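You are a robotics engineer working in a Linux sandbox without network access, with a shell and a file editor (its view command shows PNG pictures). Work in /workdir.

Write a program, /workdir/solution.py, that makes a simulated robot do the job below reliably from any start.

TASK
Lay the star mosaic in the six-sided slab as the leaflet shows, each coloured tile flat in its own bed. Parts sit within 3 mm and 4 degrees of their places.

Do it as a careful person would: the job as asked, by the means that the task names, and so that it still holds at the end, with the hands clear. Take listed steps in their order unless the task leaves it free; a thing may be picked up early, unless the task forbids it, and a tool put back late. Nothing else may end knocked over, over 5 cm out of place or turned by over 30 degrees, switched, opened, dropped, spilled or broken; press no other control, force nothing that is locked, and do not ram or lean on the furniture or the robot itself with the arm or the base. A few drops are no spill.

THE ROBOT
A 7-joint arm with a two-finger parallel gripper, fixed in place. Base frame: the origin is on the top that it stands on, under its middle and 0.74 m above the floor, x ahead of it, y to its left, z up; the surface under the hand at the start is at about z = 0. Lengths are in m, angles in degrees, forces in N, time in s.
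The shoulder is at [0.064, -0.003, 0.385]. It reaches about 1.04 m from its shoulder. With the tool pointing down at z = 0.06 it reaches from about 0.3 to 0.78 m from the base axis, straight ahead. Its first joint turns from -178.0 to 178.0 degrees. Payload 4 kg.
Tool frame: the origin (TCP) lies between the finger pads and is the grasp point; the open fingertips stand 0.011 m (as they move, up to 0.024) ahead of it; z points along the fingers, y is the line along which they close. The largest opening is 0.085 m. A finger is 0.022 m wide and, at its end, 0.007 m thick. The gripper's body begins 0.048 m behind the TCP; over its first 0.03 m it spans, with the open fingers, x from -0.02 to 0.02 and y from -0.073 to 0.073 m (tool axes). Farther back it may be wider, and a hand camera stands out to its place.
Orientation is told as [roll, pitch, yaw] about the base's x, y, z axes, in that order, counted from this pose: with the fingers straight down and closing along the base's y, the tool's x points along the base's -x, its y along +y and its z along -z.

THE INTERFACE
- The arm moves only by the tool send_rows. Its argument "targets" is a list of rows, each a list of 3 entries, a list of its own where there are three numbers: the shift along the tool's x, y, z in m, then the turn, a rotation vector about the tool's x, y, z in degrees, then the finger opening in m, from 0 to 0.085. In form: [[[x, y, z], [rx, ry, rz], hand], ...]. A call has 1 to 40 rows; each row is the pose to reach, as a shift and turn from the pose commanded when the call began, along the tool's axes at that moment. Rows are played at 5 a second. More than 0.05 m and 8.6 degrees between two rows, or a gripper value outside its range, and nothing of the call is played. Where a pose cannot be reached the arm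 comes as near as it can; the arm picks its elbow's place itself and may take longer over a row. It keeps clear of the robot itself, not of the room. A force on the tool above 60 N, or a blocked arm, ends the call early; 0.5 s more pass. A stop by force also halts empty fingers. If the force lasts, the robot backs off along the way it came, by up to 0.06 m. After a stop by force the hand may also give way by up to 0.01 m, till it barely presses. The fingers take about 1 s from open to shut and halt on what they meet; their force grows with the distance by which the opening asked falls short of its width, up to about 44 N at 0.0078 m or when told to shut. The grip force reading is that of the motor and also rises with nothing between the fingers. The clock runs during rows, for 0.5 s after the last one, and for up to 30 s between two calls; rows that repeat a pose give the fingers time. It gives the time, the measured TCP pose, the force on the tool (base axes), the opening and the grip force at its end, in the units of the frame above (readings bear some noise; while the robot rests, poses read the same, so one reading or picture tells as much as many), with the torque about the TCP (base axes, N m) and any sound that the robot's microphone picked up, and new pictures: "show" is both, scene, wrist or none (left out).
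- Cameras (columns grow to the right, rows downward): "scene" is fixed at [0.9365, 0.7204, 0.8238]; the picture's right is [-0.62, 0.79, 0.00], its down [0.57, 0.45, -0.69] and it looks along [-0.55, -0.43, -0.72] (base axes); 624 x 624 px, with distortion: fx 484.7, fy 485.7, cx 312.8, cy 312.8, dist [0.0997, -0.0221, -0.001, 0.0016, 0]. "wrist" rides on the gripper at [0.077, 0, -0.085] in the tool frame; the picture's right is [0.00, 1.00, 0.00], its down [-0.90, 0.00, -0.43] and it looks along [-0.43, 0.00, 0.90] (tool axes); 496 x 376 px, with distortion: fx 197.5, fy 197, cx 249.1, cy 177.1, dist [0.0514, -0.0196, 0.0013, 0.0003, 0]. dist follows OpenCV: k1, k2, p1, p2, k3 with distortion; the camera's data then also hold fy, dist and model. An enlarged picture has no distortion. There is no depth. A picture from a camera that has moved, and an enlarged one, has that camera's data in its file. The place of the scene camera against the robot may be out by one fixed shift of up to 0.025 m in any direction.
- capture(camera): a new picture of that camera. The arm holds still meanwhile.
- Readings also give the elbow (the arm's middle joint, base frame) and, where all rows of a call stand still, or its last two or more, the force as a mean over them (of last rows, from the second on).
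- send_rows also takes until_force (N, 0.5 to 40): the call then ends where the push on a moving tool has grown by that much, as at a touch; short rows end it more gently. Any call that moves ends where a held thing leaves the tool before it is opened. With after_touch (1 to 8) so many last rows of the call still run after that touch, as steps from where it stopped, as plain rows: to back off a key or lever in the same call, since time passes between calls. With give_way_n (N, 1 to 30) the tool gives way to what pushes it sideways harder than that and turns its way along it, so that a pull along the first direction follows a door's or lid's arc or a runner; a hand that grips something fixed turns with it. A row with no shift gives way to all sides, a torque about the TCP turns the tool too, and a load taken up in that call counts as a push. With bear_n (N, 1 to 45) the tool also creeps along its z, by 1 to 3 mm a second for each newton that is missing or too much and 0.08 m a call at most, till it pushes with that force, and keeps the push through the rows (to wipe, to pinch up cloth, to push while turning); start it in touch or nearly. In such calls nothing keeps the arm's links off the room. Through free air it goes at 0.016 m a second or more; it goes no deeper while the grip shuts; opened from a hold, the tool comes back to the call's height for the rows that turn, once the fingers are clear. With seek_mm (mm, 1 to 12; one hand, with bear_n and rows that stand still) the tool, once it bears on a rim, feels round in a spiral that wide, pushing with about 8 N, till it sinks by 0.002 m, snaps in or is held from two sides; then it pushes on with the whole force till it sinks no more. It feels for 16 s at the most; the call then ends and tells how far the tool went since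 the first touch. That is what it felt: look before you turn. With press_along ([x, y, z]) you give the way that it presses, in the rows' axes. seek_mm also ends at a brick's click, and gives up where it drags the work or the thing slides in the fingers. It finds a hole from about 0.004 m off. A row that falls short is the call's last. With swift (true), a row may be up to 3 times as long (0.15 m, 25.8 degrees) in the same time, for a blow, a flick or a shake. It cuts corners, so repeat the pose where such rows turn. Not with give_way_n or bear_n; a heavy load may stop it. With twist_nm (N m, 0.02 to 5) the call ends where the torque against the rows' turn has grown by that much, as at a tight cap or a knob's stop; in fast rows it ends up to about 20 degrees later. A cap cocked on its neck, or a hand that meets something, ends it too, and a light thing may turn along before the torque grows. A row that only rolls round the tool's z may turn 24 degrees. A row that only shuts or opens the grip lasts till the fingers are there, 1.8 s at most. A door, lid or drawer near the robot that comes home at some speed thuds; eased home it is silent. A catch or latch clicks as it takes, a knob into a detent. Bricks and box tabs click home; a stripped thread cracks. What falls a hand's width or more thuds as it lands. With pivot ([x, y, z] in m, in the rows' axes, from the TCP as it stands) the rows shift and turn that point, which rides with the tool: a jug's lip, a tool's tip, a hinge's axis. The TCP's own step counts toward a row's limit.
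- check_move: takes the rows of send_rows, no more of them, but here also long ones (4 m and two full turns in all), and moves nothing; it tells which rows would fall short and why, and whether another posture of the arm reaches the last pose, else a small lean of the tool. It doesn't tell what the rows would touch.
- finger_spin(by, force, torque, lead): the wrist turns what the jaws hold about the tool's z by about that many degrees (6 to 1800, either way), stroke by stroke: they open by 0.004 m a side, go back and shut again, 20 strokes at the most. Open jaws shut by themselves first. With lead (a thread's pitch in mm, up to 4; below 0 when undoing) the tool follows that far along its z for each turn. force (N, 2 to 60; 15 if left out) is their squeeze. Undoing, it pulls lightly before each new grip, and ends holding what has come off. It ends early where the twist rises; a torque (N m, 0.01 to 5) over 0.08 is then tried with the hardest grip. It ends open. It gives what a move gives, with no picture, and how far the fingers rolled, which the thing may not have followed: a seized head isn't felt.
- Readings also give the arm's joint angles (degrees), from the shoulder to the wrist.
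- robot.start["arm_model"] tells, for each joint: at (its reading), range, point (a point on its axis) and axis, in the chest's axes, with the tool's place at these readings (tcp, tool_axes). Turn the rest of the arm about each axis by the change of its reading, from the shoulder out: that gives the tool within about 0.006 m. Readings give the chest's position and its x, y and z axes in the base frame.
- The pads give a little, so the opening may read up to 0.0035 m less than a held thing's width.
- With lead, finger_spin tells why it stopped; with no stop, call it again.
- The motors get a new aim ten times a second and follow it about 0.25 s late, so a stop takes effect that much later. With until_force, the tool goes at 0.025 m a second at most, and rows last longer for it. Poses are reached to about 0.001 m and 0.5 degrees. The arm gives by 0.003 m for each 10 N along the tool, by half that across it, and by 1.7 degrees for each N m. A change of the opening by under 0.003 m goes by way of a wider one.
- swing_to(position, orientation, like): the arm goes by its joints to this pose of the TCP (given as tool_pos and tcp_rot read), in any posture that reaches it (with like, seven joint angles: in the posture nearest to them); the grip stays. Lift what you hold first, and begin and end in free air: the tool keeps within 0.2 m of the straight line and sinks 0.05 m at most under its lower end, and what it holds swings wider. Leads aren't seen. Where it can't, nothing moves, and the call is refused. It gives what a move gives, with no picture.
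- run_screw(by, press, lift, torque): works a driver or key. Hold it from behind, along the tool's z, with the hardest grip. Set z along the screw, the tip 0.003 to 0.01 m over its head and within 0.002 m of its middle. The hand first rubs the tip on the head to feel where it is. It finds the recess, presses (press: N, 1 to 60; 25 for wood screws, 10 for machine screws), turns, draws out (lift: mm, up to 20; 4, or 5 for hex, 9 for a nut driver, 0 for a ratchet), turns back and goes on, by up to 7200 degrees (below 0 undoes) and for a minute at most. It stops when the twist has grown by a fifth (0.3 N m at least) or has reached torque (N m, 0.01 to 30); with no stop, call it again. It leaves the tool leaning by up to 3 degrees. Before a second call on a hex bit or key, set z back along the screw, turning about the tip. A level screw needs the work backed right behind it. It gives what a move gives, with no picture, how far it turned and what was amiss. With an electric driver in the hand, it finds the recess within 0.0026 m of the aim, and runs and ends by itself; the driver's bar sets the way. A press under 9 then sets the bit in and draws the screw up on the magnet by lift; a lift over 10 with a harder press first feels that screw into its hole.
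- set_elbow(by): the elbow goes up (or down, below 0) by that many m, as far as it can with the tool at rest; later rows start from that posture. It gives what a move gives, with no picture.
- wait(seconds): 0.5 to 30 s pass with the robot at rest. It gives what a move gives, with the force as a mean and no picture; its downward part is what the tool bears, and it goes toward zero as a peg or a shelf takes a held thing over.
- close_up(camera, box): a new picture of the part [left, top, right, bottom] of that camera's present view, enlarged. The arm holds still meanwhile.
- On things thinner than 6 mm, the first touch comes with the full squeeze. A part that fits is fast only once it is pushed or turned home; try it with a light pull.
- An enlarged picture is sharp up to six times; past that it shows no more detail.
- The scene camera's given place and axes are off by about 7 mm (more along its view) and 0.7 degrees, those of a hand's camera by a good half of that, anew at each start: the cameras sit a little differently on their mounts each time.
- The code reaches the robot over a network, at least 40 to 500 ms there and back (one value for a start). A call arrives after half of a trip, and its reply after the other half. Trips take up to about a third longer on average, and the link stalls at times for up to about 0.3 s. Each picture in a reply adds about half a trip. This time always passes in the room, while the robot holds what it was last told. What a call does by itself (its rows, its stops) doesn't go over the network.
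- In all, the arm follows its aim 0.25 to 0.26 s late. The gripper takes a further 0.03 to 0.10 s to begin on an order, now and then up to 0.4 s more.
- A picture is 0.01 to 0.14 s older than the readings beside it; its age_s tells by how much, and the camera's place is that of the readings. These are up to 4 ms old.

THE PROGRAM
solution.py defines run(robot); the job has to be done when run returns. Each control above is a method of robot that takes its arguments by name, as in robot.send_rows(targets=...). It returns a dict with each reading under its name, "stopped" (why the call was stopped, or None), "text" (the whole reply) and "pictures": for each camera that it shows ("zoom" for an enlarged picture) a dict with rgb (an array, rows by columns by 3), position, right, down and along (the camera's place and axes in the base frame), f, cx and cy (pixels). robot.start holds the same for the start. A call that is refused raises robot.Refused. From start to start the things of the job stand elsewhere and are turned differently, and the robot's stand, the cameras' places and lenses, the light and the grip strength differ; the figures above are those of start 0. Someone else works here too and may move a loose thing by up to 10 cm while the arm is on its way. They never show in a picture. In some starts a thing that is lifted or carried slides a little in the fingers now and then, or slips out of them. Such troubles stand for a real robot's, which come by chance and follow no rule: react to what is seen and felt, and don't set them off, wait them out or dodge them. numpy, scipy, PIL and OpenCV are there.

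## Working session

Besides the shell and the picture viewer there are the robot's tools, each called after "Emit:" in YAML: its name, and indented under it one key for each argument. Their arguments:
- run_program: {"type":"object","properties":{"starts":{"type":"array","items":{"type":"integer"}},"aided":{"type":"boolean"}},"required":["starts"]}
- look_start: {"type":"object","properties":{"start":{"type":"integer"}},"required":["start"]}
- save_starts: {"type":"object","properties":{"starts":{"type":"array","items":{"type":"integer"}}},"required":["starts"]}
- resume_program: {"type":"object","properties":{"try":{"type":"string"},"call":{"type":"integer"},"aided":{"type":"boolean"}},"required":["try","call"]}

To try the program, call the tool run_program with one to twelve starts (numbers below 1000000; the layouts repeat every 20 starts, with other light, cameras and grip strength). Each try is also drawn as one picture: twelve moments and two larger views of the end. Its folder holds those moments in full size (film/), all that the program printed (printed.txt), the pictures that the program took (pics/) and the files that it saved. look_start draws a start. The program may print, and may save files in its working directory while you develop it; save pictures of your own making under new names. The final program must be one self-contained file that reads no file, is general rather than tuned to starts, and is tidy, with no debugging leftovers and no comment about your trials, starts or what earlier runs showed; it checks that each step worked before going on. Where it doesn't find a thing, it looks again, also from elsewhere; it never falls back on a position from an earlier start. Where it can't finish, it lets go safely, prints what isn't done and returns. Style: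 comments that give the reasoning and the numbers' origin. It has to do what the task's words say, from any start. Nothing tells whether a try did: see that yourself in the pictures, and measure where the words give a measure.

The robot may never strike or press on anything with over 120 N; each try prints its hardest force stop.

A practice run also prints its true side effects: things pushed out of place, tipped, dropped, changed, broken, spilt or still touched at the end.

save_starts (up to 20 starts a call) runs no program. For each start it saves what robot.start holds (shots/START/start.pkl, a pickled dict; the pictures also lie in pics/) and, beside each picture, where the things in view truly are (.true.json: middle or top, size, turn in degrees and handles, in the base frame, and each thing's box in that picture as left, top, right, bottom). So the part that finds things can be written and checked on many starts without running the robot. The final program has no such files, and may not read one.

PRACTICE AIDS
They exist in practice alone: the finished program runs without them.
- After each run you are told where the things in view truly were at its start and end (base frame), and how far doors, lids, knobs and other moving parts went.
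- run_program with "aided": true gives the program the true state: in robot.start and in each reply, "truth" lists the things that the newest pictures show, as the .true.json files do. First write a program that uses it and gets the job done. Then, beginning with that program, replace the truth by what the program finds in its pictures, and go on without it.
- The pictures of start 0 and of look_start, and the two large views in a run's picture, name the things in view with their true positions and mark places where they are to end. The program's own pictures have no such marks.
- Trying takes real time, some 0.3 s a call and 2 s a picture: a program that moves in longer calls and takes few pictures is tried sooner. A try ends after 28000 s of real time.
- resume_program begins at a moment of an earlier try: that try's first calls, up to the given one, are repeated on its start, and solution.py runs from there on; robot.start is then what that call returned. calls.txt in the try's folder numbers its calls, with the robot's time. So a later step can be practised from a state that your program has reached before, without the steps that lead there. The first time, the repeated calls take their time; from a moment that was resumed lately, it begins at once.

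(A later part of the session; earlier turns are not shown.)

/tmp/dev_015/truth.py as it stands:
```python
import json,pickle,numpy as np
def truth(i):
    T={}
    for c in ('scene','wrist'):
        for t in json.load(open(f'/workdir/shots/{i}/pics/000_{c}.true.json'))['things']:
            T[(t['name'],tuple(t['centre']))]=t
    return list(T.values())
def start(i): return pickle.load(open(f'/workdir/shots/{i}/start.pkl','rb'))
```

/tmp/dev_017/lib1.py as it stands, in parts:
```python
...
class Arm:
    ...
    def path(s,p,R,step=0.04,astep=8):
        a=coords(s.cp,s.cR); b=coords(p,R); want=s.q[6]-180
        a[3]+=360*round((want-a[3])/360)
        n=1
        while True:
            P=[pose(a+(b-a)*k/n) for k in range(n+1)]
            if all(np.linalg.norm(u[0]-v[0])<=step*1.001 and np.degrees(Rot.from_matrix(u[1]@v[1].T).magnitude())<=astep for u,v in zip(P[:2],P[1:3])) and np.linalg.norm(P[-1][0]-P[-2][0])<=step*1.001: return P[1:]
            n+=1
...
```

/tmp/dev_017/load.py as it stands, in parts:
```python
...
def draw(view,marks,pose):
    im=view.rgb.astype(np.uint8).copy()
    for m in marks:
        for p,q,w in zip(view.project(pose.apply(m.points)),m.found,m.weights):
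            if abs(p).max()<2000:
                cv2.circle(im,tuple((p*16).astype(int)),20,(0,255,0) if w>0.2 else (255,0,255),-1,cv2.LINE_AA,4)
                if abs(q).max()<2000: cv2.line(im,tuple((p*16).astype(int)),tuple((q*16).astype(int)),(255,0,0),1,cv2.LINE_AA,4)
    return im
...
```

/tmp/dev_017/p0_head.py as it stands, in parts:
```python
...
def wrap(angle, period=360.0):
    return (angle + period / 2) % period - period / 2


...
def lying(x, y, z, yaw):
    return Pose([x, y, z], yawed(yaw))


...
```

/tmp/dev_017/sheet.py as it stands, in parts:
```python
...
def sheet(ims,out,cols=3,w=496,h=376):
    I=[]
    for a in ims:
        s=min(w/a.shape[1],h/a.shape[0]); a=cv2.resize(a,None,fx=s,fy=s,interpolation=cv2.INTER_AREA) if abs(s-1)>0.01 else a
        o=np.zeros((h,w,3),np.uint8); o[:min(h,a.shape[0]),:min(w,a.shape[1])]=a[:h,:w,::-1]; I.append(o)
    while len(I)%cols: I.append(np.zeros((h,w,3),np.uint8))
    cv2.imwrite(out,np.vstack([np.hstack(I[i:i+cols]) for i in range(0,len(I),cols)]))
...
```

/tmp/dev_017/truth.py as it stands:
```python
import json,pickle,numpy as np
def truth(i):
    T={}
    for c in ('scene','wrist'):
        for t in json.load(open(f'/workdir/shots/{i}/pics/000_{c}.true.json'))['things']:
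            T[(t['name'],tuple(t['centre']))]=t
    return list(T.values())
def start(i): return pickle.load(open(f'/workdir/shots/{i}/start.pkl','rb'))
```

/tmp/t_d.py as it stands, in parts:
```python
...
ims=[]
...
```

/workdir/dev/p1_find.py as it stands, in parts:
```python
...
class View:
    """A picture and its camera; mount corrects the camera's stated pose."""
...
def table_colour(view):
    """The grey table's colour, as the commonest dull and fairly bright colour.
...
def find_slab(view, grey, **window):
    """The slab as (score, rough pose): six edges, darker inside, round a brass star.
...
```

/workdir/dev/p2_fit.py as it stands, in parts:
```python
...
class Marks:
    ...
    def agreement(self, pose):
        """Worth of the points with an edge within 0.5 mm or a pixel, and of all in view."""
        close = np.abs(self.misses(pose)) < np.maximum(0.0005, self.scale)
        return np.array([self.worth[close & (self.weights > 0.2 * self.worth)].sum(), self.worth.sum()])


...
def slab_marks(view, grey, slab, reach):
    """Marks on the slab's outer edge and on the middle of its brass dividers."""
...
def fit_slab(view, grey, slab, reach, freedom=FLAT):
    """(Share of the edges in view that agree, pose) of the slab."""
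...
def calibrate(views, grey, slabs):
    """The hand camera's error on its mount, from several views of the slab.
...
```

View /tmp/endsheet_018.png

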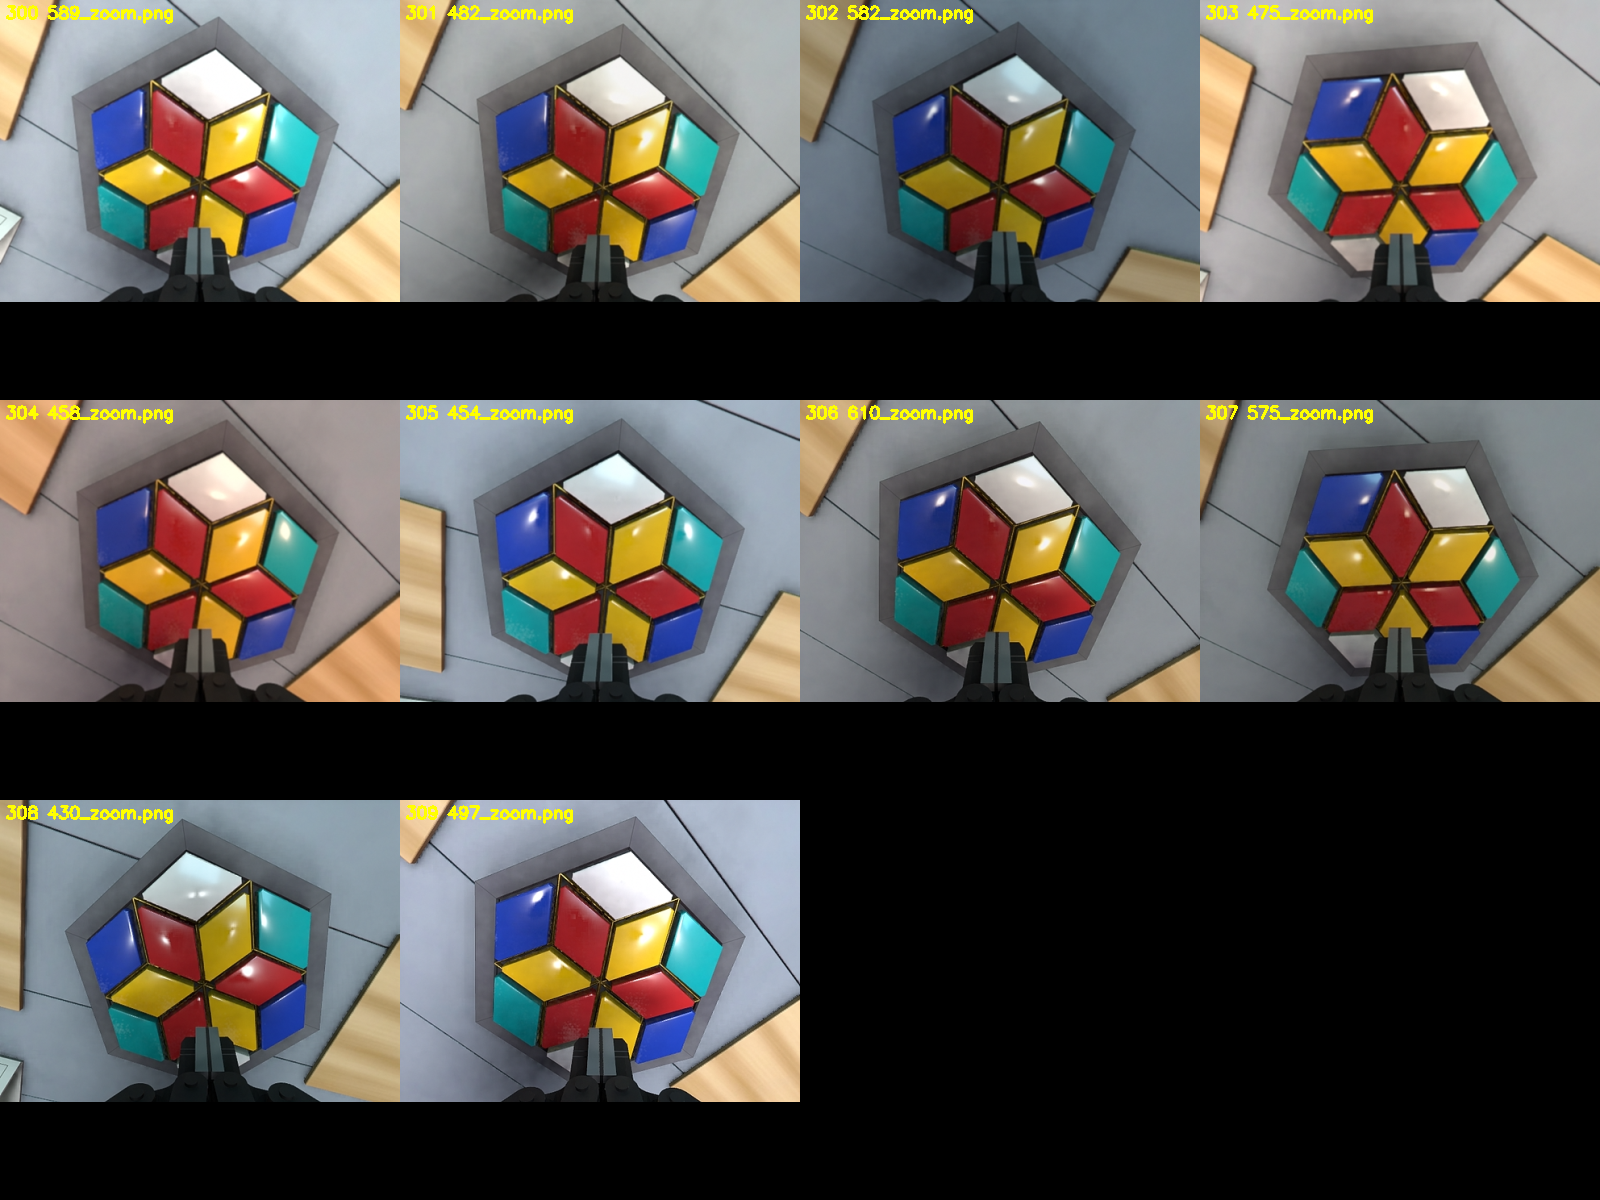

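Emit:
run_program:
  starts: [310,311,312,313,314,315,316,317,318,319]

```text
start 310: the program ran to its end; ended at 694 s after 523 calls; force stops 0; side effects: none; picture: runs/019_start310/film.png
truly, at the start (base frame, m): six-sided slab middle [0.448, 0.08, 0.009], turned 180.0 degrees; yellow tile middle [0.563, -0.322, 0.007], turned 104.0 degrees; red tile middle [0.301, 0.338, 0.015], turned 158.0 degrees; yellow tile middle [0.296, 0.484, 0.015], turned 171.0 degrees; red tile middle [0.263, 0.048, 0.007], turned 123.0 degrees; yellow tile middle [0.159, -0.004, 0.007], turned 100.0 degrees; red tile middle [0.477, 0.597, 0.007], turned 105.0 degrees; blue tile middle [0.175, -0.261, 0.007], turned -62.0 degrees; teal tile middle [0.401, 0.295, 0.015], turned -81.0 degrees; white tile middle [0.568, -0.162, 0.007], turned 30.0 degrees; blue tile middle [0.5, 0.415, 0.007], turned 8.0 degrees; teal tile middle [0.388, -0.203, 0.015], turned -6.0 degrees; white tile middle [0.371, 0.594, 0.007], turned 157.0 degrees; mosaic leaflet middle [0.129, 0.441, 0.133], turned 95.0 degrees; second tile board middle [0.355, 0.395, 0.004], turned 90.0 degrees
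truly, at the end (base frame, m): six-sided slab middle [0.448, 0.08, 0.009], turned 180.0 degrees; yellow tile middle [0.448, 0.036, 0.021], turned -91.0 degrees; red tile middle [0.486, 0.058, 0.021], turned 150.0 degrees; yellow tile middle [0.411, 0.102, 0.021], turned 150.0 degrees; red tile middle [0.447, 0.123, 0.021], turned 90.0 degrees; yellow tile middle [0.486, 0.101, 0.021], turned 30.0 degrees; red tile middle [0.41, 0.059, 0.021], turned 30.0 degrees; blue tile middle [0.411, 0.145, 0.021], turned 31.0 degrees; teal tile middle [0.373, 0.08, 0.021], turned -90.0 degrees; white tile middle [0.409, 0.015, 0.021], turned -31.0 degrees; blue tile middle [0.484, 0.014, 0.021], turned 30.0 degrees; teal tile middle [0.523, 0.078, 0.021], turned 89.0 degrees; white tile middle [0.486, 0.144, 0.021], turned 149.0 degrees; second tile board middle [0.355, 0.395, 0.004], turned 90.0 degrees
All twelve tiles lie in their beds.

start 311: the program ran to its end; ended at 717 s after 607 calls; force stops 0; side effects: none; picture: runs/019_start311/film.png
truly, at the start (base frame, m): six-sided slab middle [0.335, 0.2, 0.009], turned 90.0 degrees; yellow tile middle [0.284, -0.286, 0.007], turned -43.0 degrees; red tile middle [0.309, 0.395, 0.015], turned -97.0 degrees; yellow tile middle [0.414, 0.724, 0.007], turned -122.0 degrees; red tile middle [0.307, -0.186, 0.015], turned -22.0 degrees; yellow tile middle [0.49, -0.084, 0.007], turned 46.0 degrees; red tile middle [0.46, 0.602, 0.011], turned -44.0 degrees; blue tile middle [0.17, 0.02, 0.007], turned 25.0 degrees; teal tile middle [0.409, 0.429, 0.015], turned 119.0 degrees; white tile middle [0.525, -0.247, 0.007], turned 3.0 degrees; blue tile middle [0.353, 0.59, 0.015], turned 83.0 degrees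; teal tile middle [0.519, 0.023, 0.007], turned -161.0 degrees; white tile middle [0.545, 0.439, 0.007], turned 144.0 degrees; mosaic leaflet middle [0.136, 0.563, 0.133], turned 92.0 degrees; second tile board middle [0.355, 0.495, 0.004], turned 90.0 degrees
truly, at the end (base frame, m): six-sided slab middle [0.335, 0.2, 0.009], turned 90.0 degrees; yellow tile middle [0.314, 0.237, 0.021], turned -60.0 degrees; red tile middle [0.356, 0.237, 0.021], turned -120.0 degrees; yellow tile middle [0.313, 0.163, 0.021], turned 60.0 degrees; red tile middle [0.357, 0.162, 0.021], turned 120.0 degrees; yellow tile middle [0.378, 0.2, 0.021], turned -179.0 degrees; red tile middle [0.292, 0.199, 0.021], turned 0.0 degrees; blue tile middle [0.335, 0.275, 0.021], turned 180.0 degrees; teal tile middle [0.401, 0.163, 0.021], turned 60.0 degrees; white tile middle [0.4, 0.238, 0.021], turned 119.0 degrees; blue tile middle [0.334, 0.125, 0.021], turned 179.0 degrees; teal tile middle [0.27, 0.237, 0.021], turned -120.0 degrees; white tile middle [0.27, 0.162, 0.021], turned 120.0 degrees; second tile board middle [0.355, 0.495, 0.004], turned 90.0 degrees
A tile slipped out of the fingers and will be looked for again.
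The teal tile is not flat in its bed and will be squared up.
A tile slipped out of the fingers and will be looked for again.
A tile slipped out of the fingers and will be looked for again.
All twelve tiles lie in their beds.

start 312: the program ran to its end; ended at 743 s after 662 calls; force stops 0; side effects: none; picture: runs/019_start312/film.png
truly, at the start (base frame, m): six-sided slab middle [0.319, 0.192, 0.009], turned 90.0 degrees; yellow tile middle [0.577, -0.029, 0.007], turned 178.0 degrees; red tile middle [0.59, 0.234, 0.007], turned -162.0 degrees; yellow tile middle [0.591, 0.616, 0.007], turned -50.0 degrees; red tile middle [0.477, 0.088, 0.007], turned -98.0 degrees; yellow tile middle [0.414, -0.319, 0.007], turned 0.0 degrees; red tile middle [0.574, 0.389, 0.007], turned -83.0 degrees; blue tile middle [0.201, -0.221, 0.007], turned 57.0 degrees; teal tile middle [0.422, 0.372, 0.015], turned -99.0 degrees; white tile middle [0.359, -0.028, 0.015], turned -71.0 degrees; blue tile middle [0.281, 0.658, 0.012], turned 105.0 degrees; teal tile middle [0.207, -0.044, 0.007], turned 161.0 degrees; white tile middle [0.387, 0.57, 0.015], turned 90.0 degrees; first tile board middle [0.355, -0.095, 0.004], turned 90.0 degrees
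truly, at the end (base frame, m): six-sided slab middle [0.319, 0.192, 0.009], turned 90.0 degrees; yellow tile middle [0.363, 0.192, 0.021], turned 0.0 degrees; red tile middle [0.341, 0.229, 0.021], turned -121.0 degrees; yellow tile middle [0.297, 0.153, 0.021], turned -120.0 degrees; red tile middle [0.275, 0.193, 0.021], turned -180.0 degrees; yellow tile middle [0.297, 0.229, 0.021], turned 120.0 degrees; red tile middle [0.34, 0.154, 0.021], turned -61.0 degrees; blue tile middle [0.318, 0.116, 0.021], turned -180.0 degrees; teal tile middle [0.254, 0.23, 0.021], turned -121.0 degrees; white tile middle [0.253, 0.154, 0.021], turned -60.0 degrees; blue tile middle [0.318, 0.267, 0.021], turned 179.0 degrees; teal tile middle [0.384, 0.154, 0.021], turned -121.0 degrees; white tile middle [0.384, 0.229, 0.021], turned 120.0 degrees; second tile board middle [0.355, 0.495, 0.004], turned 90.0 degrees
A tile slipped out of the fingers and will be looked for again.
A tile slipped out of the fingers and will be looked for again.
A tile slipped out of the fingers and will be looked for again.
A tile slipped out of the fingers and will be looked for again.
All twelve tiles lie in their beds.

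start 313: the program ran to its end; ended at 591 s after 464 calls; force stops 0; side effects: none; picture: runs/019_start313/film.png
truly, at the start (base frame, m): six-sided slab middle [0.335, 0.2, 0.009], turned 90.0 degrees; yellow tile middle [0.594, -0.004, 0.007], turned -21.0 degrees; red tile middle [0.347, 0.396, 0.015], turned -177.0 degrees; yellow tile middle [0.309, 0.495, 0.015], turned -81.0 degrees; red tile middle [0.491, 0.095, 0.007], turned -99.0 degrees; yellow tile middle [0.477, -0.083, 0.007], turned 72.0 degrees; red tile middle [0.397, 0.535, 0.015], turned 114.0 degrees; blue tile middle [0.249, -0.262, 0.007], turned 4.0 degrees; teal tile middle [0.548, 0.369, 0.007], turned 56.0 degrees; white tile middle [0.276, -0.138, 0.015], turned 36.0 degrees; blue tile middle [0.309, 0.595, 0.015], turned -90.0 degrees; teal tile middle [0.26, -0.016, 0.015], turned 37.0 degrees; white tile middle [0.345, 0.708, 0.007], turned -133.0 degrees; mosaic leaflet middle [0.104, 0.572, 0.133], turned 105.0 degrees; second tile board middle [0.355, 0.495, 0.004], turned 90.0 degrees
truly, at the end (base frame, m): six-sided slab middle [0.335, 0.2, 0.009], turned 90.0 degrees; yellow tile middle [0.314, 0.162, 0.021], turned 60.0 degrees; red tile middle [0.356, 0.238, 0.021], turned -120.0 degrees; yellow tile middle [0.378, 0.2, 0.021], turned -180.0 degrees; red tile middle [0.291, 0.2, 0.021], turned -179.0 degrees; yellow tile middle [0.313, 0.237, 0.021], turned 120.0 degrees; red tile middle [0.356, 0.162, 0.021], turned 120.0 degrees; blue tile middle [0.335, 0.276, 0.021], turned 0.0 degrees; teal tile middle [0.399, 0.161, 0.021], turned 60.0 degrees; white tile middle [0.27, 0.162, 0.021], turned 121.0 degrees; blue tile middle [0.335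, 0.124, 0.021], turned 0.0 degrees; teal tile middle [0.269, 0.238, 0.021], turned 60.0 degrees; white tile middle [0.4, 0.236, 0.021], turned -60.0 degrees; second tile board middle [0.355, 0.495, 0.004], turned 90.0 degrees
All twelve tiles lie in their beds.

start 314: the program ran to its end; ended at 578 s after 515 calls; force stops 0; side effects: none; picture: runs/019_start314/film.png
truly, at the start (base frame, m): six-sided slab middle [0.307, 0.199, 0.009], turned 178.0 degrees; yellow tile middle [0.258, -0.25, 0.013], turned 39.0 degrees; red tile middle [0.319, 0.445, 0.015], turned -92.0 degrees; yellow tile middle [0.399, 0.701, 0.007], turned 150.0 degrees; red tile middle [0.321, -0.148, 0.015], turned 22.0 degrees; yellow tile middle [0.338, 0.001, 0.015], turned 171.0 degrees; red tile middle [0.528, 0.302, 0.007], turned 132.0 degrees; blue tile middle [0.502, -0.285, 0.007], turned 112.0 degrees; teal tile middle [0.539, 0.533, 0.007], turned -134.0 degrees; white tile middle [0.432, -0.041, 0.015], turned -84.0 degrees; blue tile middle [0.288, 0.549, 0.015], turned -172.0 degrees; teal tile middle [0.198, -0.058, 0.007], turned 132.0 degrees; white tile middle [0.38, 0.529, 0.015], turned -22.0 degrees; mosaic leaflet middle [0.105, 0.568, 0.133], turned 87.0 degrees; second tile board middle [0.355, 0.495, 0.004], turned 90.0 degrees
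truly, at the end (base frame, m): six-sided slab middle [0.307, 0.199, 0.009], turned 178.0 degrees; yellow tile middle [0.307, 0.242, 0.021], turned 88.0 degrees; red tile middle [0.345, 0.22, 0.021], turned -153.0 degrees; yellow tile middle [0.344, 0.176, 0.021], turned 148.0 degrees; red tile middle [0.271, 0.222, 0.021], turned -31.0 degrees; yellow tile middle [0.269, 0.178, 0.021], turned -152.0 degrees; red tile middle [0.305, 0.156, 0.021], turned -92.0 degrees; blue tile middle [0.346, 0.262, 0.021], turned -32.0 degrees; teal tile middle [0.342, 0.133, 0.021], turned -152.0 degrees; white tile middle [0.231, 0.201, 0.021], turned -92.0 degrees; blue tile middle [0.268, 0.135, 0.021], turned 148.0 degrees; teal tile middle [0.271, 0.265, 0.021], turned -152.0 degrees; white tile middle [0.382, 0.197, 0.021], turned 87.0 degrees; second tile board middle [0.355, 0.495, 0.004], turned 90.0 degrees; first tile board middle [0.355, -0.095, 0.004], turned 90.0 degrees
All twelve tiles lie in their beds.

start 315: the program ran to its end; ended at 43 s after 26 calls; force stops 0; side effects: none; picture: runs/019_start315/film.png
truly, at the start (base frame, m): six-sided slab middle [0.387, 0.073, 0.009], turned 178.0 degrees; yellow tile middle [0.568, -0.293, 0.007], turned -157.0 degrees; red tile middle [0.292, 0.283, 0.015], turned -99.0 degrees; yellow tile middle [0.529, 0.555, 0.007], turned 114.0 degrees; red tile middle [0.286, -0.165, 0.015], turned -109.0 degrees; yellow tile middle [0.207, 0.017, 0.007], turned -126.0 degrees; red tile middle [0.326, 0.431, 0.015], turned -174.0 degrees; blue tile middle [0.218, -0.283, 0.007], turned -78.0 degrees; teal tile middle [0.511, 0.461, 0.007], turned -153.0 degrees; white tile middle [0.393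, -0.155, 0.015], turned -64.0 degrees; blue tile middle [0.297, 0.522, 0.015], turned -151.0 degrees; teal tile middle [0.495, -0.111, 0.007], turned -138.0 degrees; white tile middle [0.493, 0.305, 0.007], turned -98.0 degrees; first tile board middle [0.355, -0.195, 0.004], turned 90.0 degrees
truly, at the end (base frame, m): six-sided slab middle [0.387, 0.073, 0.009], turned 178.0 degrees; yellow tile middle [0.568, -0.293, 0.007], turned -157.0 degrees; red tile middle [0.292, 0.283, 0.015], turned -99.0 degrees; yellow tile middle [0.529, 0.555, 0.007], turned 114.0 degrees; red tile middle [0.286, -0.165, 0.015], turned -109.0 degrees; yellow tile middle [0.207, 0.017, 0.007], turned -126.0 degrees; red tile middle [0.326, 0.431, 0.015], turned -174.0 degrees; blue tile middle [0.218, -0.283, 0.007], turned -78.0 degrees; teal tile middle [0.511, 0.461, 0.007], turned -153.0 degrees; white tile middle [0.393, -0.155, 0.015], turned -64.0 degrees; blue tile middle [0.297, 0.522, 0.015], turned -151.0 degrees; teal tile middle [0.495, -0.111, 0.007], turned -138.0 degrees; white tile middle [0.493, 0.305, 0.007], turned -98.0 degrees; first tile board middle [0.355, -0.195, 0.004], turned 90.0 degrees
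The slab or the leaflet was not found.
Not laid: yellow, yellow, yellow, red, red, red, blue, blue, teal, teal, white, white

start 316: the program ran to its end; ended at 661 s after 456 calls; force stops 0; side effects: none; picture: runs/019_start316/film.png
truly, at the start (base frame, m): six-sided slab middle [0.329, 0.306, 0.009], turned 90.0 degrees; yellow tile middle [0.3, -0.213, 0.007], turned -15.0 degrees; red tile middle [0.548, 0.41, 0.007], turned 145.0 degrees; yellow tile middle [0.384, 0.519, 0.015], turned -120.0 degrees; red tile middle [0.294, -0.104, 0.015], turned -131.0 degrees; yellow tile middle [0.284, 0.134, 0.015], turned -28.0 degrees; red tile middle [0.296, 0.676, 0.015], turned -115.0 degrees; blue tile middle [0.567, 0.144, 0.007], turned -86.0 degrees; teal tile middle [0.504, 0.308, 0.007], turned 113.0 degrees; white tile middle [0.428, -0.044, 0.015], turned 45.0 degrees; blue tile middle [0.547, 0.517, 0.007], turned -108.0 degrees; teal tile middle [0.226, 0.007, 0.007], turned -11.0 degrees; white tile middle [0.525, 0.657, 0.007], turned 51.0 degrees; first tile board middle [0.355, 0.005, 0.004], turned 90.0 degrees; second tile board middle [0.353, 0.596, 0.004], turned 90.0 degrees
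truly, at the end (base frame, m): six-sided slab middle [0.329, 0.306, 0.009], turned 90.0 degrees; yellow tile middle [0.307, 0.344, 0.021], turned -61.0 degrees; red tile middle [0.351, 0.344, 0.021], turned 61.0 degrees; yellow tile middle [0.373, 0.307, 0.021], turned 180.0 degrees; red tile middle [0.35, 0.268, 0.021], turned -62.0 degrees; yellow tile middle [0.306, 0.268, 0.021], turned 60.0 degrees; red tile middle [0.286, 0.307, 0.021], turned -179.0 degrees; blue tile middle [0.327, 0.231, 0.021], turned -1.0 degrees; teal tile middle [0.393, 0.268, 0.021], turned 60.0 degrees; white tile middle [0.394, 0.343, 0.021], turned 119.0 degrees; blue tile middle [0.329, 0.38, 0.021], turned -1.0 degrees; teal tile middle [0.264, 0.344, 0.021], turned 60.0 degrees; white tile middle [0.264, 0.27, 0.021], turned -60.0 degrees; first tile board middle [0.355, 0.005, 0.004], turned 90.0 degrees; second tile board middle [0.353, 0.596, 0.004], turned 90.0 degrees
All twelve tiles lie in their beds.

start 317: the program ran to its end; ended at 1666 s after 1141 calls; force stops 0; side effects: none; picture: runs/019_start317/film.png
truly, at the start (base frame, m): six-sided slab middle [0.346, -0.07, 0.009], turned -131.0 degrees; yellow tile middle [0.37, -0.467, 0.007], turned 12.0 degrees; red tile middle [0.529, 0.052, 0.015], turned 85.0 degrees; yellow tile middle [0.625, 0.133, 0.015], turned 132.0 degrees; red tile middle [0.151, -0.286, 0.015], turned -138.0 degrees; yellow tile middle [0.376, -0.35, 0.007], turned 49.0 degrees; red tile middle [0.781, 0.127, 0.012], turned -161.0 degrees; blue tile middle [0.074, -0.181, 0.007], turned -28.0 degrees; teal tile middle [0.719, -0.005, 0.007], turned 32.0 degrees; white tile middle [0.072, -0.416, 0.014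], turned -82.0 degrees; blue tile middle [0.753, 0.256, 0.007], turned 174.0 degrees; teal tile middle [0.444, -0.266, 0.007], turned 91.0 degrees; white tile middle [0.597, -0.197, 0.007], turned 73.0 degrees; second tile board middle [0.602, 0.104, 0.004], turned 39.0 degrees
truly, at the end (base frame, m): six-sided slab middle [0.346, -0.07, 0.009], turned -131.0 degrees; yellow tile middle [0.305, -0.085, 0.021], turned -160.0 degrees; red tile middle [0.338, -0.113, 0.021], turned 78.0 degrees; yellow tile middle [0.354, -0.027, 0.021], turned 79.0 degrees; red tile middle [0.314, -0.042, 0.021], turned 139.0 degrees; yellow tile middle [0.379, -0.098, 0.021], turned 139.0 degrees; red tile middle [0.387, -0.055, 0.021], turned -161.0 degrees; blue tile middle [0.297, -0.127, 0.021], turned 140.0 degrees; teal tile middle [0.321, 0.001, 0.021], turned -161.0 degrees; white tile middle [0.421, -0.085, 0.021], turned 80.0 degrees; blue tile middle [0.395, -0.013, 0.021], turned 139.0 degrees; teal tile middle [0.371, -0.142, 0.021], turned -162.0 degrees; white tile middle [0.273, -0.056, 0.021], turned 80.0 degrees; second tile board middle [0.602, 0.104, 0.004], turned 39.0 degrees
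A tile slipped out of the fingers and will be looked for again.
A tile slipped out of the fingers and will be looked for again.
A tile slipped out of the fingers and will be looked for again.
A tile slipped out of the fingers and will be looked for again.
All twelve tiles lie in their beds.

start 318: the program ran to its end; ended at 692 s after 595 calls; force stops 0; side effects: none; picture: runs/019_start318/film.png
truly, at the start (base frame, m): six-sided slab middle [0.502, 0.187, 0.009], turned -8.0 degrees; yellow tile middle [0.496, -0.131, 0.007], turned 173.0 degrees; red tile middle [0.511, 0.564, 0.007], turned 72.0 degrees; yellow tile middle [0.345, 0.359, 0.015], turned -161.0 degrees; red tile middle [0.274, -0.205, 0.015], turned 42.0 degrees; yellow tile middle [0.2, 0.017, 0.007], turned -169.0 degrees; red tile middle [0.393, 0.546, 0.015], turned -88.0 degrees; blue tile middle [0.229, -0.099, 0.007], turned -70.0 degrees; teal tile middle [0.524, 0.377, 0.007], turned -127.0 degrees; white tile middle [0.538, -0.011, 0.007], turned -132.0 degrees; blue tile middle [0.397, 0.692, 0.007], turned 8.0 degrees; teal tile middle [0.329, -0.031, 0.015], turned -111.0 degrees; white tile middle [0.309, 0.589, 0.015], turned 145.0 degrees; mosaic leaflet middle [0.104, 0.507, 0.133], turned 83.0 degrees; second tile board middle [0.355, 0.495, 0.004], turned 90.0 degrees
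truly, at the end (base frame, m): six-sided slab middle [0.502, 0.187, 0.009], turned -8.0 degrees; yellow tile middle [0.542, 0.203, 0.021], turned -159.0 degrees; red tile middle [0.508, 0.23, 0.021], turned 81.0 degrees; yellow tile middle [0.468, 0.215, 0.021], turned 141.0 degrees; red tile middle [0.536, 0.16, 0.021], turned -38.0 degrees; yellow tile middle [0.496, 0.144, 0.021], turned -98.0 degrees; red tile middle [0.462, 0.172, 0.021], turned 21.0 degrees; blue tile middle [0.528, 0.117, 0.021], turned 21.0 degrees; teal tile middle [0.428, 0.199, 0.021], turned -99.0 degrees; white tile middle [0.549, 0.246, 0.021], turned 142.0 degrees; blue tile middle [0.474, 0.258, 0.021], turned 21.0 degrees; teal tile middle [0.576, 0.175, 0.021], turned -98.0 degrees; white tile middle [0.455, 0.129, 0.021], turned -38.0 degrees; first tile board middle [0.355, -0.095, 0.004], turned 90.0 degrees
A tile slipped out of the fingers and will be looked for again.
A tile slipped out of the fingers and will be looked for again.
A tile slipped out of the fingers and will be looked for again.
A tile slipped out of the fingers and will be looked for again.
All twelve tiles lie in their beds.

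start 319: the program ran to its end; ended at 599 s after 482 calls; force stops 0; side effects: none; picture: runs/019_start319/film.png
truly, at the start (base frame, m): six-sided slab middle [0.308, -0.095, 0.009], turned 45.0 degrees; yellow tile middle [0.104, -0.368, 0.015], turned 146.0 degrees; red tile middle [0.642, 0.227, 0.011], turned 50.0 degrees; yellow tile middle [0.521, -0.245, 0.007], turned -17.0 degrees; red tile middle [0.18, -0.302, 0.015], turned -168.0 degrees; yellow tile middle [0.303, -0.355, 0.007], turned -119.0 degrees; red tile middle [0.789, 0.05, 0.007], turned -145.0 degrees; blue tile middle [-0.05, -0.371, 0.015], turned -38.0 degrees; teal tile middle [0.396, -0.245, 0.007], turned 144.0 degrees; white tile middle [0.176, -0.536, 0.007], turned 107.0 degrees; blue tile middle [0.537, 0.183, 0.015], turned 34.0 degrees; teal tile middle [0.035, -0.438, 0.015], turned -130.0 degrees; white tile middle [0.7, 0.014, 0.007], turned -59.0 degrees; mosaic leaflet middle [0.412, 0.298, 0.133], turned 46.0 degrees; second tile board middle [0.523, 0.098, 0.004], turned 46.0 degrees
truly, at the end (base frame, m): six-sided slab middle [0.308, -0.095, 0.009], turned 45.0 degrees; yellow tile middle [0.337, -0.126, 0.021], turned -44.0 degrees; red tile middle [0.297, -0.137, 0.021], turned 75.0 degrees; yellow tile middle [0.266, -0.107, 0.021], turned 15.0 degrees; red tile middle [0.348, -0.084, 0.021], turned -165.0 degrees; yellow tile middle [0.319, -0.052, 0.021], turned -105.0 degrees; red tile middle [0.277, -0.065, 0.021], turned -46.0 degrees; blue tile middle [0.361, -0.043, 0.021], turned -45.0 degrees; teal tile middle [0.289, -0.024, 0.021], turned 15.0 degrees; white tile middle [0.38, -0.116, 0.021], turned 75.0 degrees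; blue tile middle [0.255, -0.149, 0.021], turned 136.0 degrees; teal tile middle [0.326, -0.168, 0.021], turned 15.0 degrees; white tile middle [0.235, -0.076, 0.021], turned 75.0 degrees; second tile board middle [0.523, 0.098, 0.004], turned 46.0 degrees
All twelve tiles lie in their beds.
```

```bash
cd /workdir && cat runs/019_start315/calls.txt; ls runs/019_start315/pics; cat dev/load.py | head -60
```

```text
1 2.5 s set_elbow
2 2.7 s check_move
3 7.7 s send_rows
4 10.8 s send_rows
5 11.1 s capture
6 17.2 s check_move
7 20.6 s send_rows
8 20.8 s capture
9 21.3 s close_up
10 21.9 s check_move
11 23.4 s send_rows
12 23.7 s close_up
13 24.3 s check_move
14 26.2 s send_rows
15 26.5 s close_up
16 27.1 s check_move
17 31.1 s send_rows
18 31.4 s close_up
19 32.1 s check_move
20 35.7 s send_rows
21 35.9 s close_up
22 36.6 s check_move
23 40.1 s send_rows
24 40.4 s close_up
25 41.0 s check_move
26 43.3 s send_rows
000_scene.json
000_scene.png
000_wrist.json
000_wrist.png
006_scene.json
006_scene.png
010_wrist.json
010_wrist.png
011_zoom.json
011_zoom.png
015_zoom.json
015_zoom.png
018_zoom.json
018_zoom.png
022_zoom.json
022_zoom.png
025_zoom.json
025_zoom.png
029_zoom.json
029_zoom.png
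import sys,time,pickle,glob; sys.path.insert(0,'/workdir/dev')
from truth import *; from sheet import sheet
for f in ('p0_head','p1_find','p2_fit','p3_arm','p4_job'): exec(open(f'/workdir/dev/{f}.py').read())
np.set_printoptions(suppress=True,linewidth=200)
def draw(view,marks,pose):
    im=view.rgb.astype(np.uint8).copy()
    for m in marks:
        for p,q,w in zip(view.project(pose.apply(m.points)),m.found,m.weights):
            if abs(p).max()<2000:
                cv2.circle(im,tuple((p*16).astype(int)),20,(0,255,0) if w>0.2 else (255,0,255),-1,cv2.LINE_AA,4)
                if abs(q).max()<2000: cv2.line(im,tuple((p*16).astype(int)),tuple((q*16).astype(int)),(255,0,0),1,cv2.LINE_AA,4)
    return im
def calib_log(L,n=None):
    W=[l for l in L if l['tag']=='wide']
    V=[View(l['pic']) for l in L if l['tag']=='slab'][:n]
    g=table_colour(View(W[0]['pic'])) if W else table_colour(V[0])
    ts=[t for l in L for t in (l['truth'] or []) if 'slab' in t['name']][0]; c=np.array(ts['centre'])
    S=[]
    for v in V:
        sc,s=find_slab(v,g,low=c-0.2,high=c+0.2); s=lying(*s.p,ts['yaw']+wrap(s.yaw-ts['yaw'],60)); q,s=fit_slab(v,g,s,0.008,freedom=[9,9,9,.3,.3,9]); S.append(s)
    q,mount,slab=calibrate(V,g,S)
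    return V,g,q,mount,slab,ts
def loadlog(run):
    f=open(glob.glob(f'/workdir/runs/{run}*/log.pkl')[0],'rb'); D={}
    while True:
        try: l=pickle.load(f)
        except EOFError: return D
        D[l['n']]=l
def V(l,mount=True):
    p=dict(l['pic']); p['rgb']=cv2.imdecode(p['rgb'],1)
    if mount and 'campos' in l: p['position']=l['campos']
    return View(p,Pose(*l['mount']) if mount else None)
def pics(run,ns,cols=3,w=496,h=376):
    D=loadlog(run); sheet([V(D[n]).rgb.astype(np.uint8) for n in ns],'/workdir/view/a.png',cols,w,h)

class _O: pass
def mock(D, n, scenes=(1,)):
    """A Job without robot, in the state of picture n."""
    l=D[n]; j=Job.__new__(Job); a=Arm.__new__(Arm); j.arm=a; a.pose=Pose(*l['tool']); a.reply={'opening':l['gap']}
    j.slab=Pose(*l['slab']); j.held=l['held'] and Pose(*l['held']); j.laid=l['laid']; j.sightings=[]; j.failed=[]; j.tumbled=set()
    S=[V(D[k],False) for k in scenes]
    j.scene_error=find_slab(S[0],table_colour(S[0]))[1].p-j.slab.p
    j.leaflet=find_leaflet(S[0],table_colour(S[0]))[1].shifted(-j.scene_error)
    for s in S: j.note_tiles(s,table_colour(s),j.scene_error)
    j.eyes=_O(); j.eyes.scene=lambda: V(l,False); j.eyes.grey=l['grey']
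    return j
```

View /workdir/runs/019_start315/film.png

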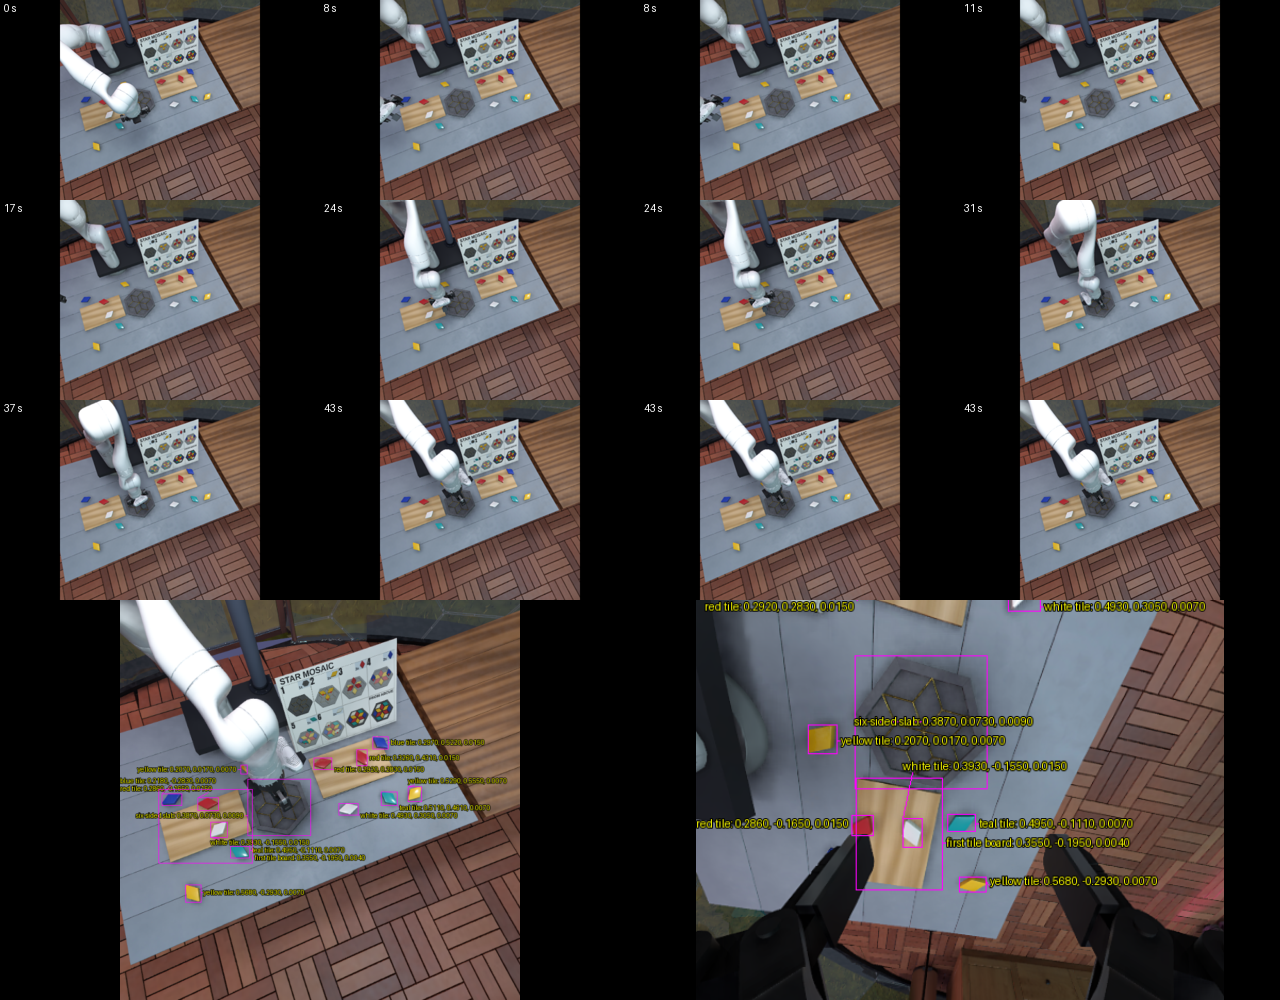

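```bash
cd /workdir && cat runs/019_start315/pics/011_zoom.json; cat > /tmp/r315.py <<'E'
import sys,json,glob; sys.path.insert(0,'/workdir/dev')
from load import *
d='/workdir/runs/019_start315/pics/'
def P(n):
    p=json.load(open(d+n+'.json')); p['rgb']=cv2.imread(d+n+'.png')[...,::-1]; return p
g=table_colour(View(P('010_wrist'))); print(g)
mid=np.array([.387,.073,0]); ims=[]; views=[]; slabs=[]
for n in '011 015 018 022 025 029'.split():
    v=View(P(n+'_zoom'))
    sc,r=find_slab(v,g,low=mid-.25,high=mid+.25)
    if slabs: r=lying(*r.p,slabs[0].yaw+wrap(r.yaw-slabs[0].yaw,60))
    q,s=fit_slab(v,g,r,0.008,[9,9,9,.3,.3,9])
    m=slab_marks(v,g,s,0.001)
    print(n,'%.2f'%sc,r.p.round(4),round(r.yaw,1),'share %.2f'%q,s.p.round(4),round(s.yaw,1),round(s.tilt,2),[k.agreement(s) for k in m])
    ims.append(draw(v,m,s)); views.append(v); slabs.append(s)
q,mount,slab=calibrate(views,g,slabs); print(q,mount.p,Rotation.from_matrix(mount.R).as_rotvec(degrees=True),slab.p,slab.yaw)
sheet(ims,'/workdir/view/a.png',3,560,430)
E
python /tmp/r315.py
```

```text
{"position": [0.4608, 0.0863, 0.2737], "right": [0.2071, -0.9783, 0.0004], "down": [-0.8807, -0.1863, 0.4357], "along": [-0.4262, -0.0906, -0.9001], "f": 300.1, "cx": 246.1, "cy": 263.3, "age_s": 0.037}[101.00498 111.56709 124.64249]
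011 1.10 [0.392 0.078 0.   ] 57.0 share 1.00 [0.3932 0.0758 0.014 ] 58.1 0.18 [array([90., 90.]), array([90., 90.])]
015 0.96 [0.392 0.087 0.   ] 60.0 share 0.41 [ 0.392   0.0887 -0.006 ] 58.1 0.37 [array([58., 75.]), array([10., 90.])]
018 1.00 [0.389 0.081 0.   ] 60.0 share 0.31 [ 0.3879  0.0862 -0.0022] 57.9 0.86 [array([55., 90.]), array([ 1., 90.])]
022 1.04 [0.389 0.078 0.   ] 60.0 share 0.28 [ 0.3905  0.0809 -0.0027] 59.2 2.72 [array([31., 90.]), array([20., 90.])]
025 1.05 [0.386 0.075 0.   ] 60.0 share 0.24 [ 0.3834  0.0739 -0.0081] 63.2 0.48 [array([30., 90.]), array([12., 90.])]
029 0.99 [0.392 0.072 0.   ] 57.0 share 0.26 [0.395  0.072  0.0013] 57.0 0.93 [array([37., 90.]), array([ 6., 90.])]
0.20952380952380953 [-0.00445928 -0.0083897   0.00044414] [-1.22829518  1.51314568  0.79217158] [0.3950168  0.07656769 0.        ] 58.1947525092341
```

View /workdir/view/a.png

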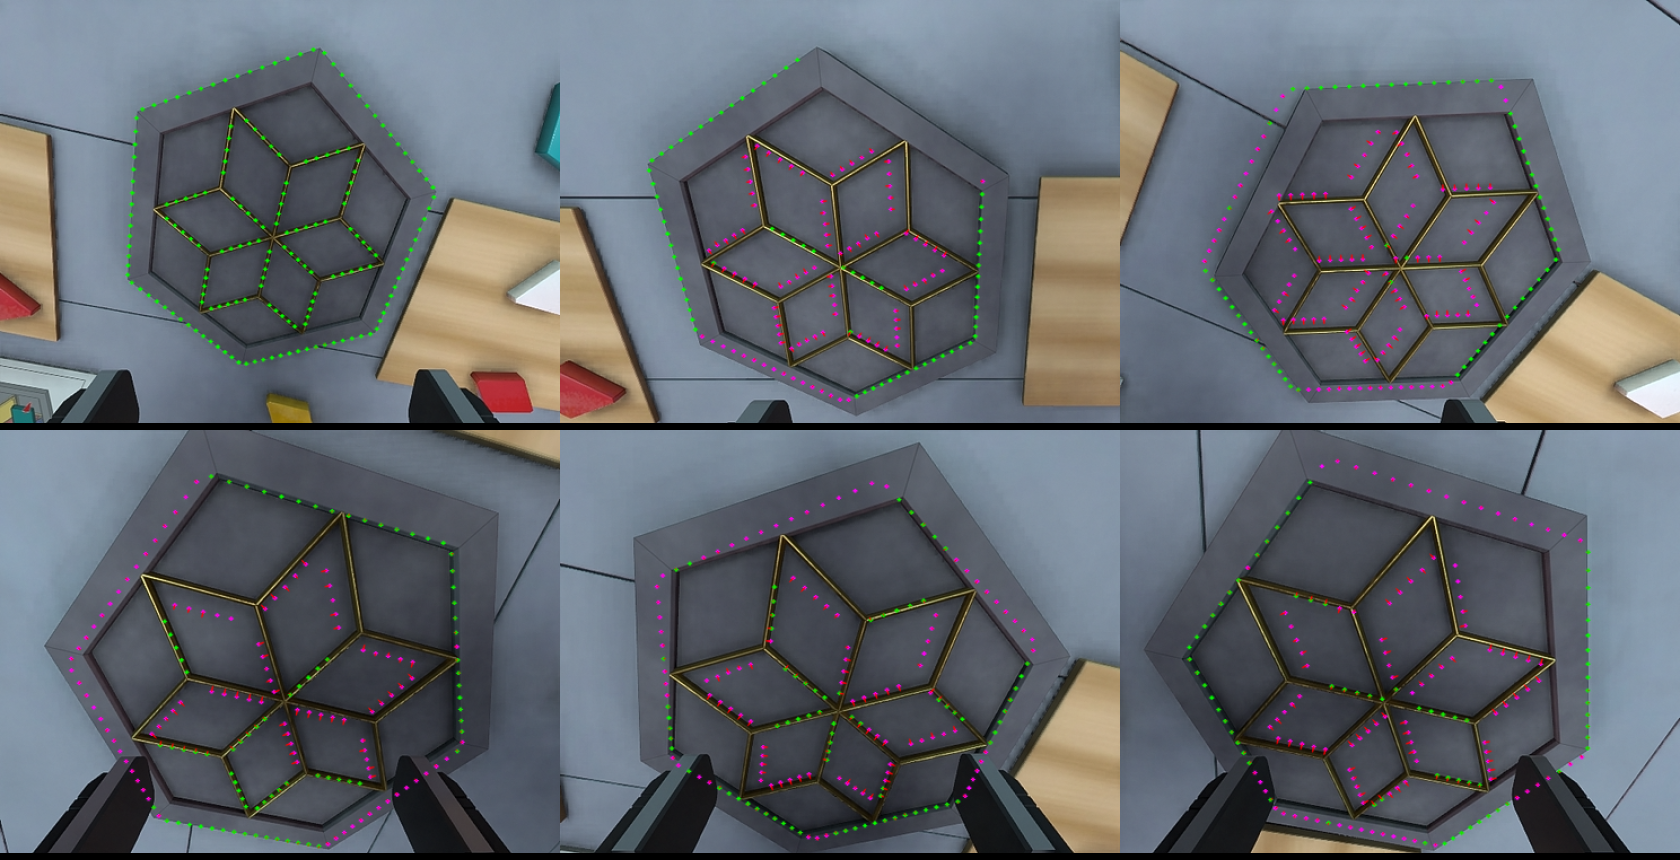

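```bash
cd /workdir && grep -h -E "^ *calibrate ->" runs/01[3-7]*/out.txt | sed -E 's/ +/ /g' | cut -c1-110 | sort -u | head -50; awk '{print $4}' runs/019_start317/calls.txt | sort | uniq -c; awk '{d=$2-p; p=$2; if(d>7) print $0, d}' runs/019_start317/calls.txt | head -60
```

```text
 calibrate -> (0.947,<-2.1 2.4 -6.8 y0.0 t0.4>,<315.1 204.9 0.0 y30.3 t0.0>) [-0.34 0.17 0. ] [err [ 0.1 -0.1 
 calibrate -> (0.966,<1.9 5.2 -0.0 y0.1 t0.2>,<335.1 200.1 0.0 y30.0 t0.0>) [ 0.06 -0.23 0.14] [err [ 0.1 0.1 
 calibrate -> (0.973,<2.7 -0.8 5.6 y0.0 t0.6>,<307.8 -95.6 0.0 y45.0 t0.0>) [-0.25 0.59 0.03] [err [-0.2 -0.6 
 calibrate -> (0.974,<-1.2 1.2 -0.1 y0.2 t0.6>,<318.3 191.8 0.0 y29.5 t0.0>) [-0.21 0.54 0.24] [err [-0.7 -0.2
 calibrate -> (0.977,<-3.6 2.2 -6.9 y-1.0 t0.7>,<315.3 205.1 0.0 y31.4 t0.0>) [-0.37 0.63 -1.04] [err [ 0.3 0.
 calibrate -> (0.978,<-0.8 -2.1 3.5 y-0.1 t0.2>,<316.2 198.5 0.0 y31.7 t0.0>) [ 0.14 -0.07 -0.11] [err [ 0.2 -
 calibrate -> (0.978,<-0.8 2.0 -0.6 y-0.3 t0.0>,<316.1 198.9 0.0 y31.6 t0.0>) [-0.05 0. -0.3 ] [err [ 0.1 -0.1
 calibrate -> (0.978,<7.3 -1.4 1.4 y1.2 t0.7>,<329.1 188.1 0.0 y7.1 t0.0>) [-0.59 -0.31 1.23] [err [-0.9 0.1 -
 calibrate -> (0.980,<-4.4 0.5 -0.9 y0.2 t0.5>,<419.8 110.9 0.0 y11.1 t0.0>) [-0.32 0.35 0.18] [err [-0.2 -0.1
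 calibrate -> (0.980,<-4.8 1.6 1.5 y-1.0 t0.3>,<335.0 199.8 0.0 y30.9 t0.0>) [-0.15 0.29 -1. ] [err [-0. -0.2 
 calibrate -> (0.980,<1.7 2.5 0.4 y-0.7 t0.6>,<351.7 94.4 0.0 y25.9 t0.0>) [ 0.1 0.61 -0.68] [err [-0.3 0.4 -9
 calibrate -> (0.980,<2.6 -4.1 2.5 y-0.0 t0.3>,<334.8 199.8 0.0 y30.0 t0.0>) [-0.02 -0.3 -0.01] [err [-0.2 -0.
 calibrate -> (0.981,<-0.3 -6.1 -1.6 y0.4 t0.4>,<305.7 241.0 0.0 y34.1 t0.0>) [-0.24 0.34 0.39] [err [-0.3 0. 
 calibrate -> (0.985,<3.8 -2.9 -4.4 y0.1 t0.6>,<306.7 199.5 0.0 y58.1 t0.0>) [0.33 0.5 0.14] [err [-0.3 0.5 -9
 calibrate -> (0.986,<-0.6 -3.5 10.8 y0.1 t0.3>,<335.1 249.9 0.0 y29.9 t0.0>) [ 0.31 -0.14 0.07] [err [ 0.1 -0
 calibrate -> (0.986,<-1.5 -0.1 -4.3 y-0.2 t0.2>,<419.9 110.8 0.0 y11.1 t0.0>) [-0.18 -0. -0.2 ] [err [-0.1 -0
 calibrate -> (0.986,<0.5 -2.2 2.5 y-0.7 t0.6>,<315.4 205.2 0.0 y30.3 t0.0>) [-0.5 -0.3 -0.65] [err [ 0.4 0.2 
 calibrate -> (0.986,<2.5 -0.8 -5.2 y0.5 t0.5>,<448.1 79.5 0.0 y-0.3 t0.0>) [-0.18 -0.49 0.45] [err [ 0.1 -0.5
 calibrate -> (0.987,<-2.2 5.7 1.9 y-0.2 t0.3>,<346.1 -70.7 0.0 y49.3 t0.0>) [-0.24 0.24 -0.18] [err [ 0.1 0.3
 calibrate -> (0.987,<0.6 7.5 -5.4 y0.2 t0.9>,<386.8 72.5 0.0 y58.3 t0.0>) [-0.87 -0.12 0.23] [err [-0.2 -0.5 
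 calibrate -> (0.988,<-4.9 -6.9 -8.5 y0.1 t0.8>,<334.9 200.0 0.0 y30.0 t0.0>) [-0.12 0.77 0.07] [err [-0.1 -0.
 calibrate -> (0.989,<2.9 -0.5 1.9 y-0.4 t0.5>,<335.0 200.0 0.0 y30.1 t0.0>) [ 0.14 0.48 -0.41] [err [ 0. -0. 
 calibrate -> (0.990,<2.5 0.0 8.7 y0.2 t0.2>,<334.8 200.3 0.0 y29.6 t0.0>) [0.12 0.1 0.17] [err [-0.2 0.3 -9. 
 calibrate -> (0.991,<-3.9 1.7 -6.7 y0.2 t0.2>,<501.6 187.1 0.0 y51.6 t0.0>) [0.12 0.18 0.23] [err [-0.4 0.1 -
 calibrate -> (0.991,<-4.4 -0.4 -0.0 y-0.5 t0.5>,<307.3 -95.6 0.0 y45.0 t0.0>) [-0.41 0.36 -0.53] [err [-0.7 -
 calibrate -> (0.991,<0.5 0.8 -2.6 y0.3 t0.3>,<279.7 267.2 0.0 y29.5 t0.0>) [0.08 0.29 0.34] [err [-0.3 0.2 -9
 calibrate -> (0.995,<-1.4 -4.0 2.3 y-0.1 t0.3>,<415.6 209.7 0.0 y4.0 t0.0>) [ 0.11 -0.25 -0.05] [err [-0.4 0.
 calibrate -> (0.995,<-1.7 1.8 6.6 y0.1 t0.7>,<328.7 306.2 0.0 y29.5 t0.0>) [-0.56 -0.38 0.07] [err [-0.3 0.2 
 calibrate -> (0.996,<-1.2 -2.9 -3.4 y-0.2 t0.1>,<415.8 209.6 0.0 y4.0 t0.0>) [-0.1 0.1 -0.22] [err [-0.2 0.6 
 calibrate -> (0.996,<2.7 0.5 -2.5 y1.4 t0.3>,<335.1 250.0 0.0 y28.7 t0.0>) [-0.04 -0.32 1.38] [err [ 0.1 -0. 
     82 capture
    259 check_move
    162 close_up
    576 send_rows
     60 set_elbow
      2 swing_to
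27 54.6 s check_move 11.1
803 1162.3 s swing_to 11.7
1125 1640.9 s swing_to 10.4
```

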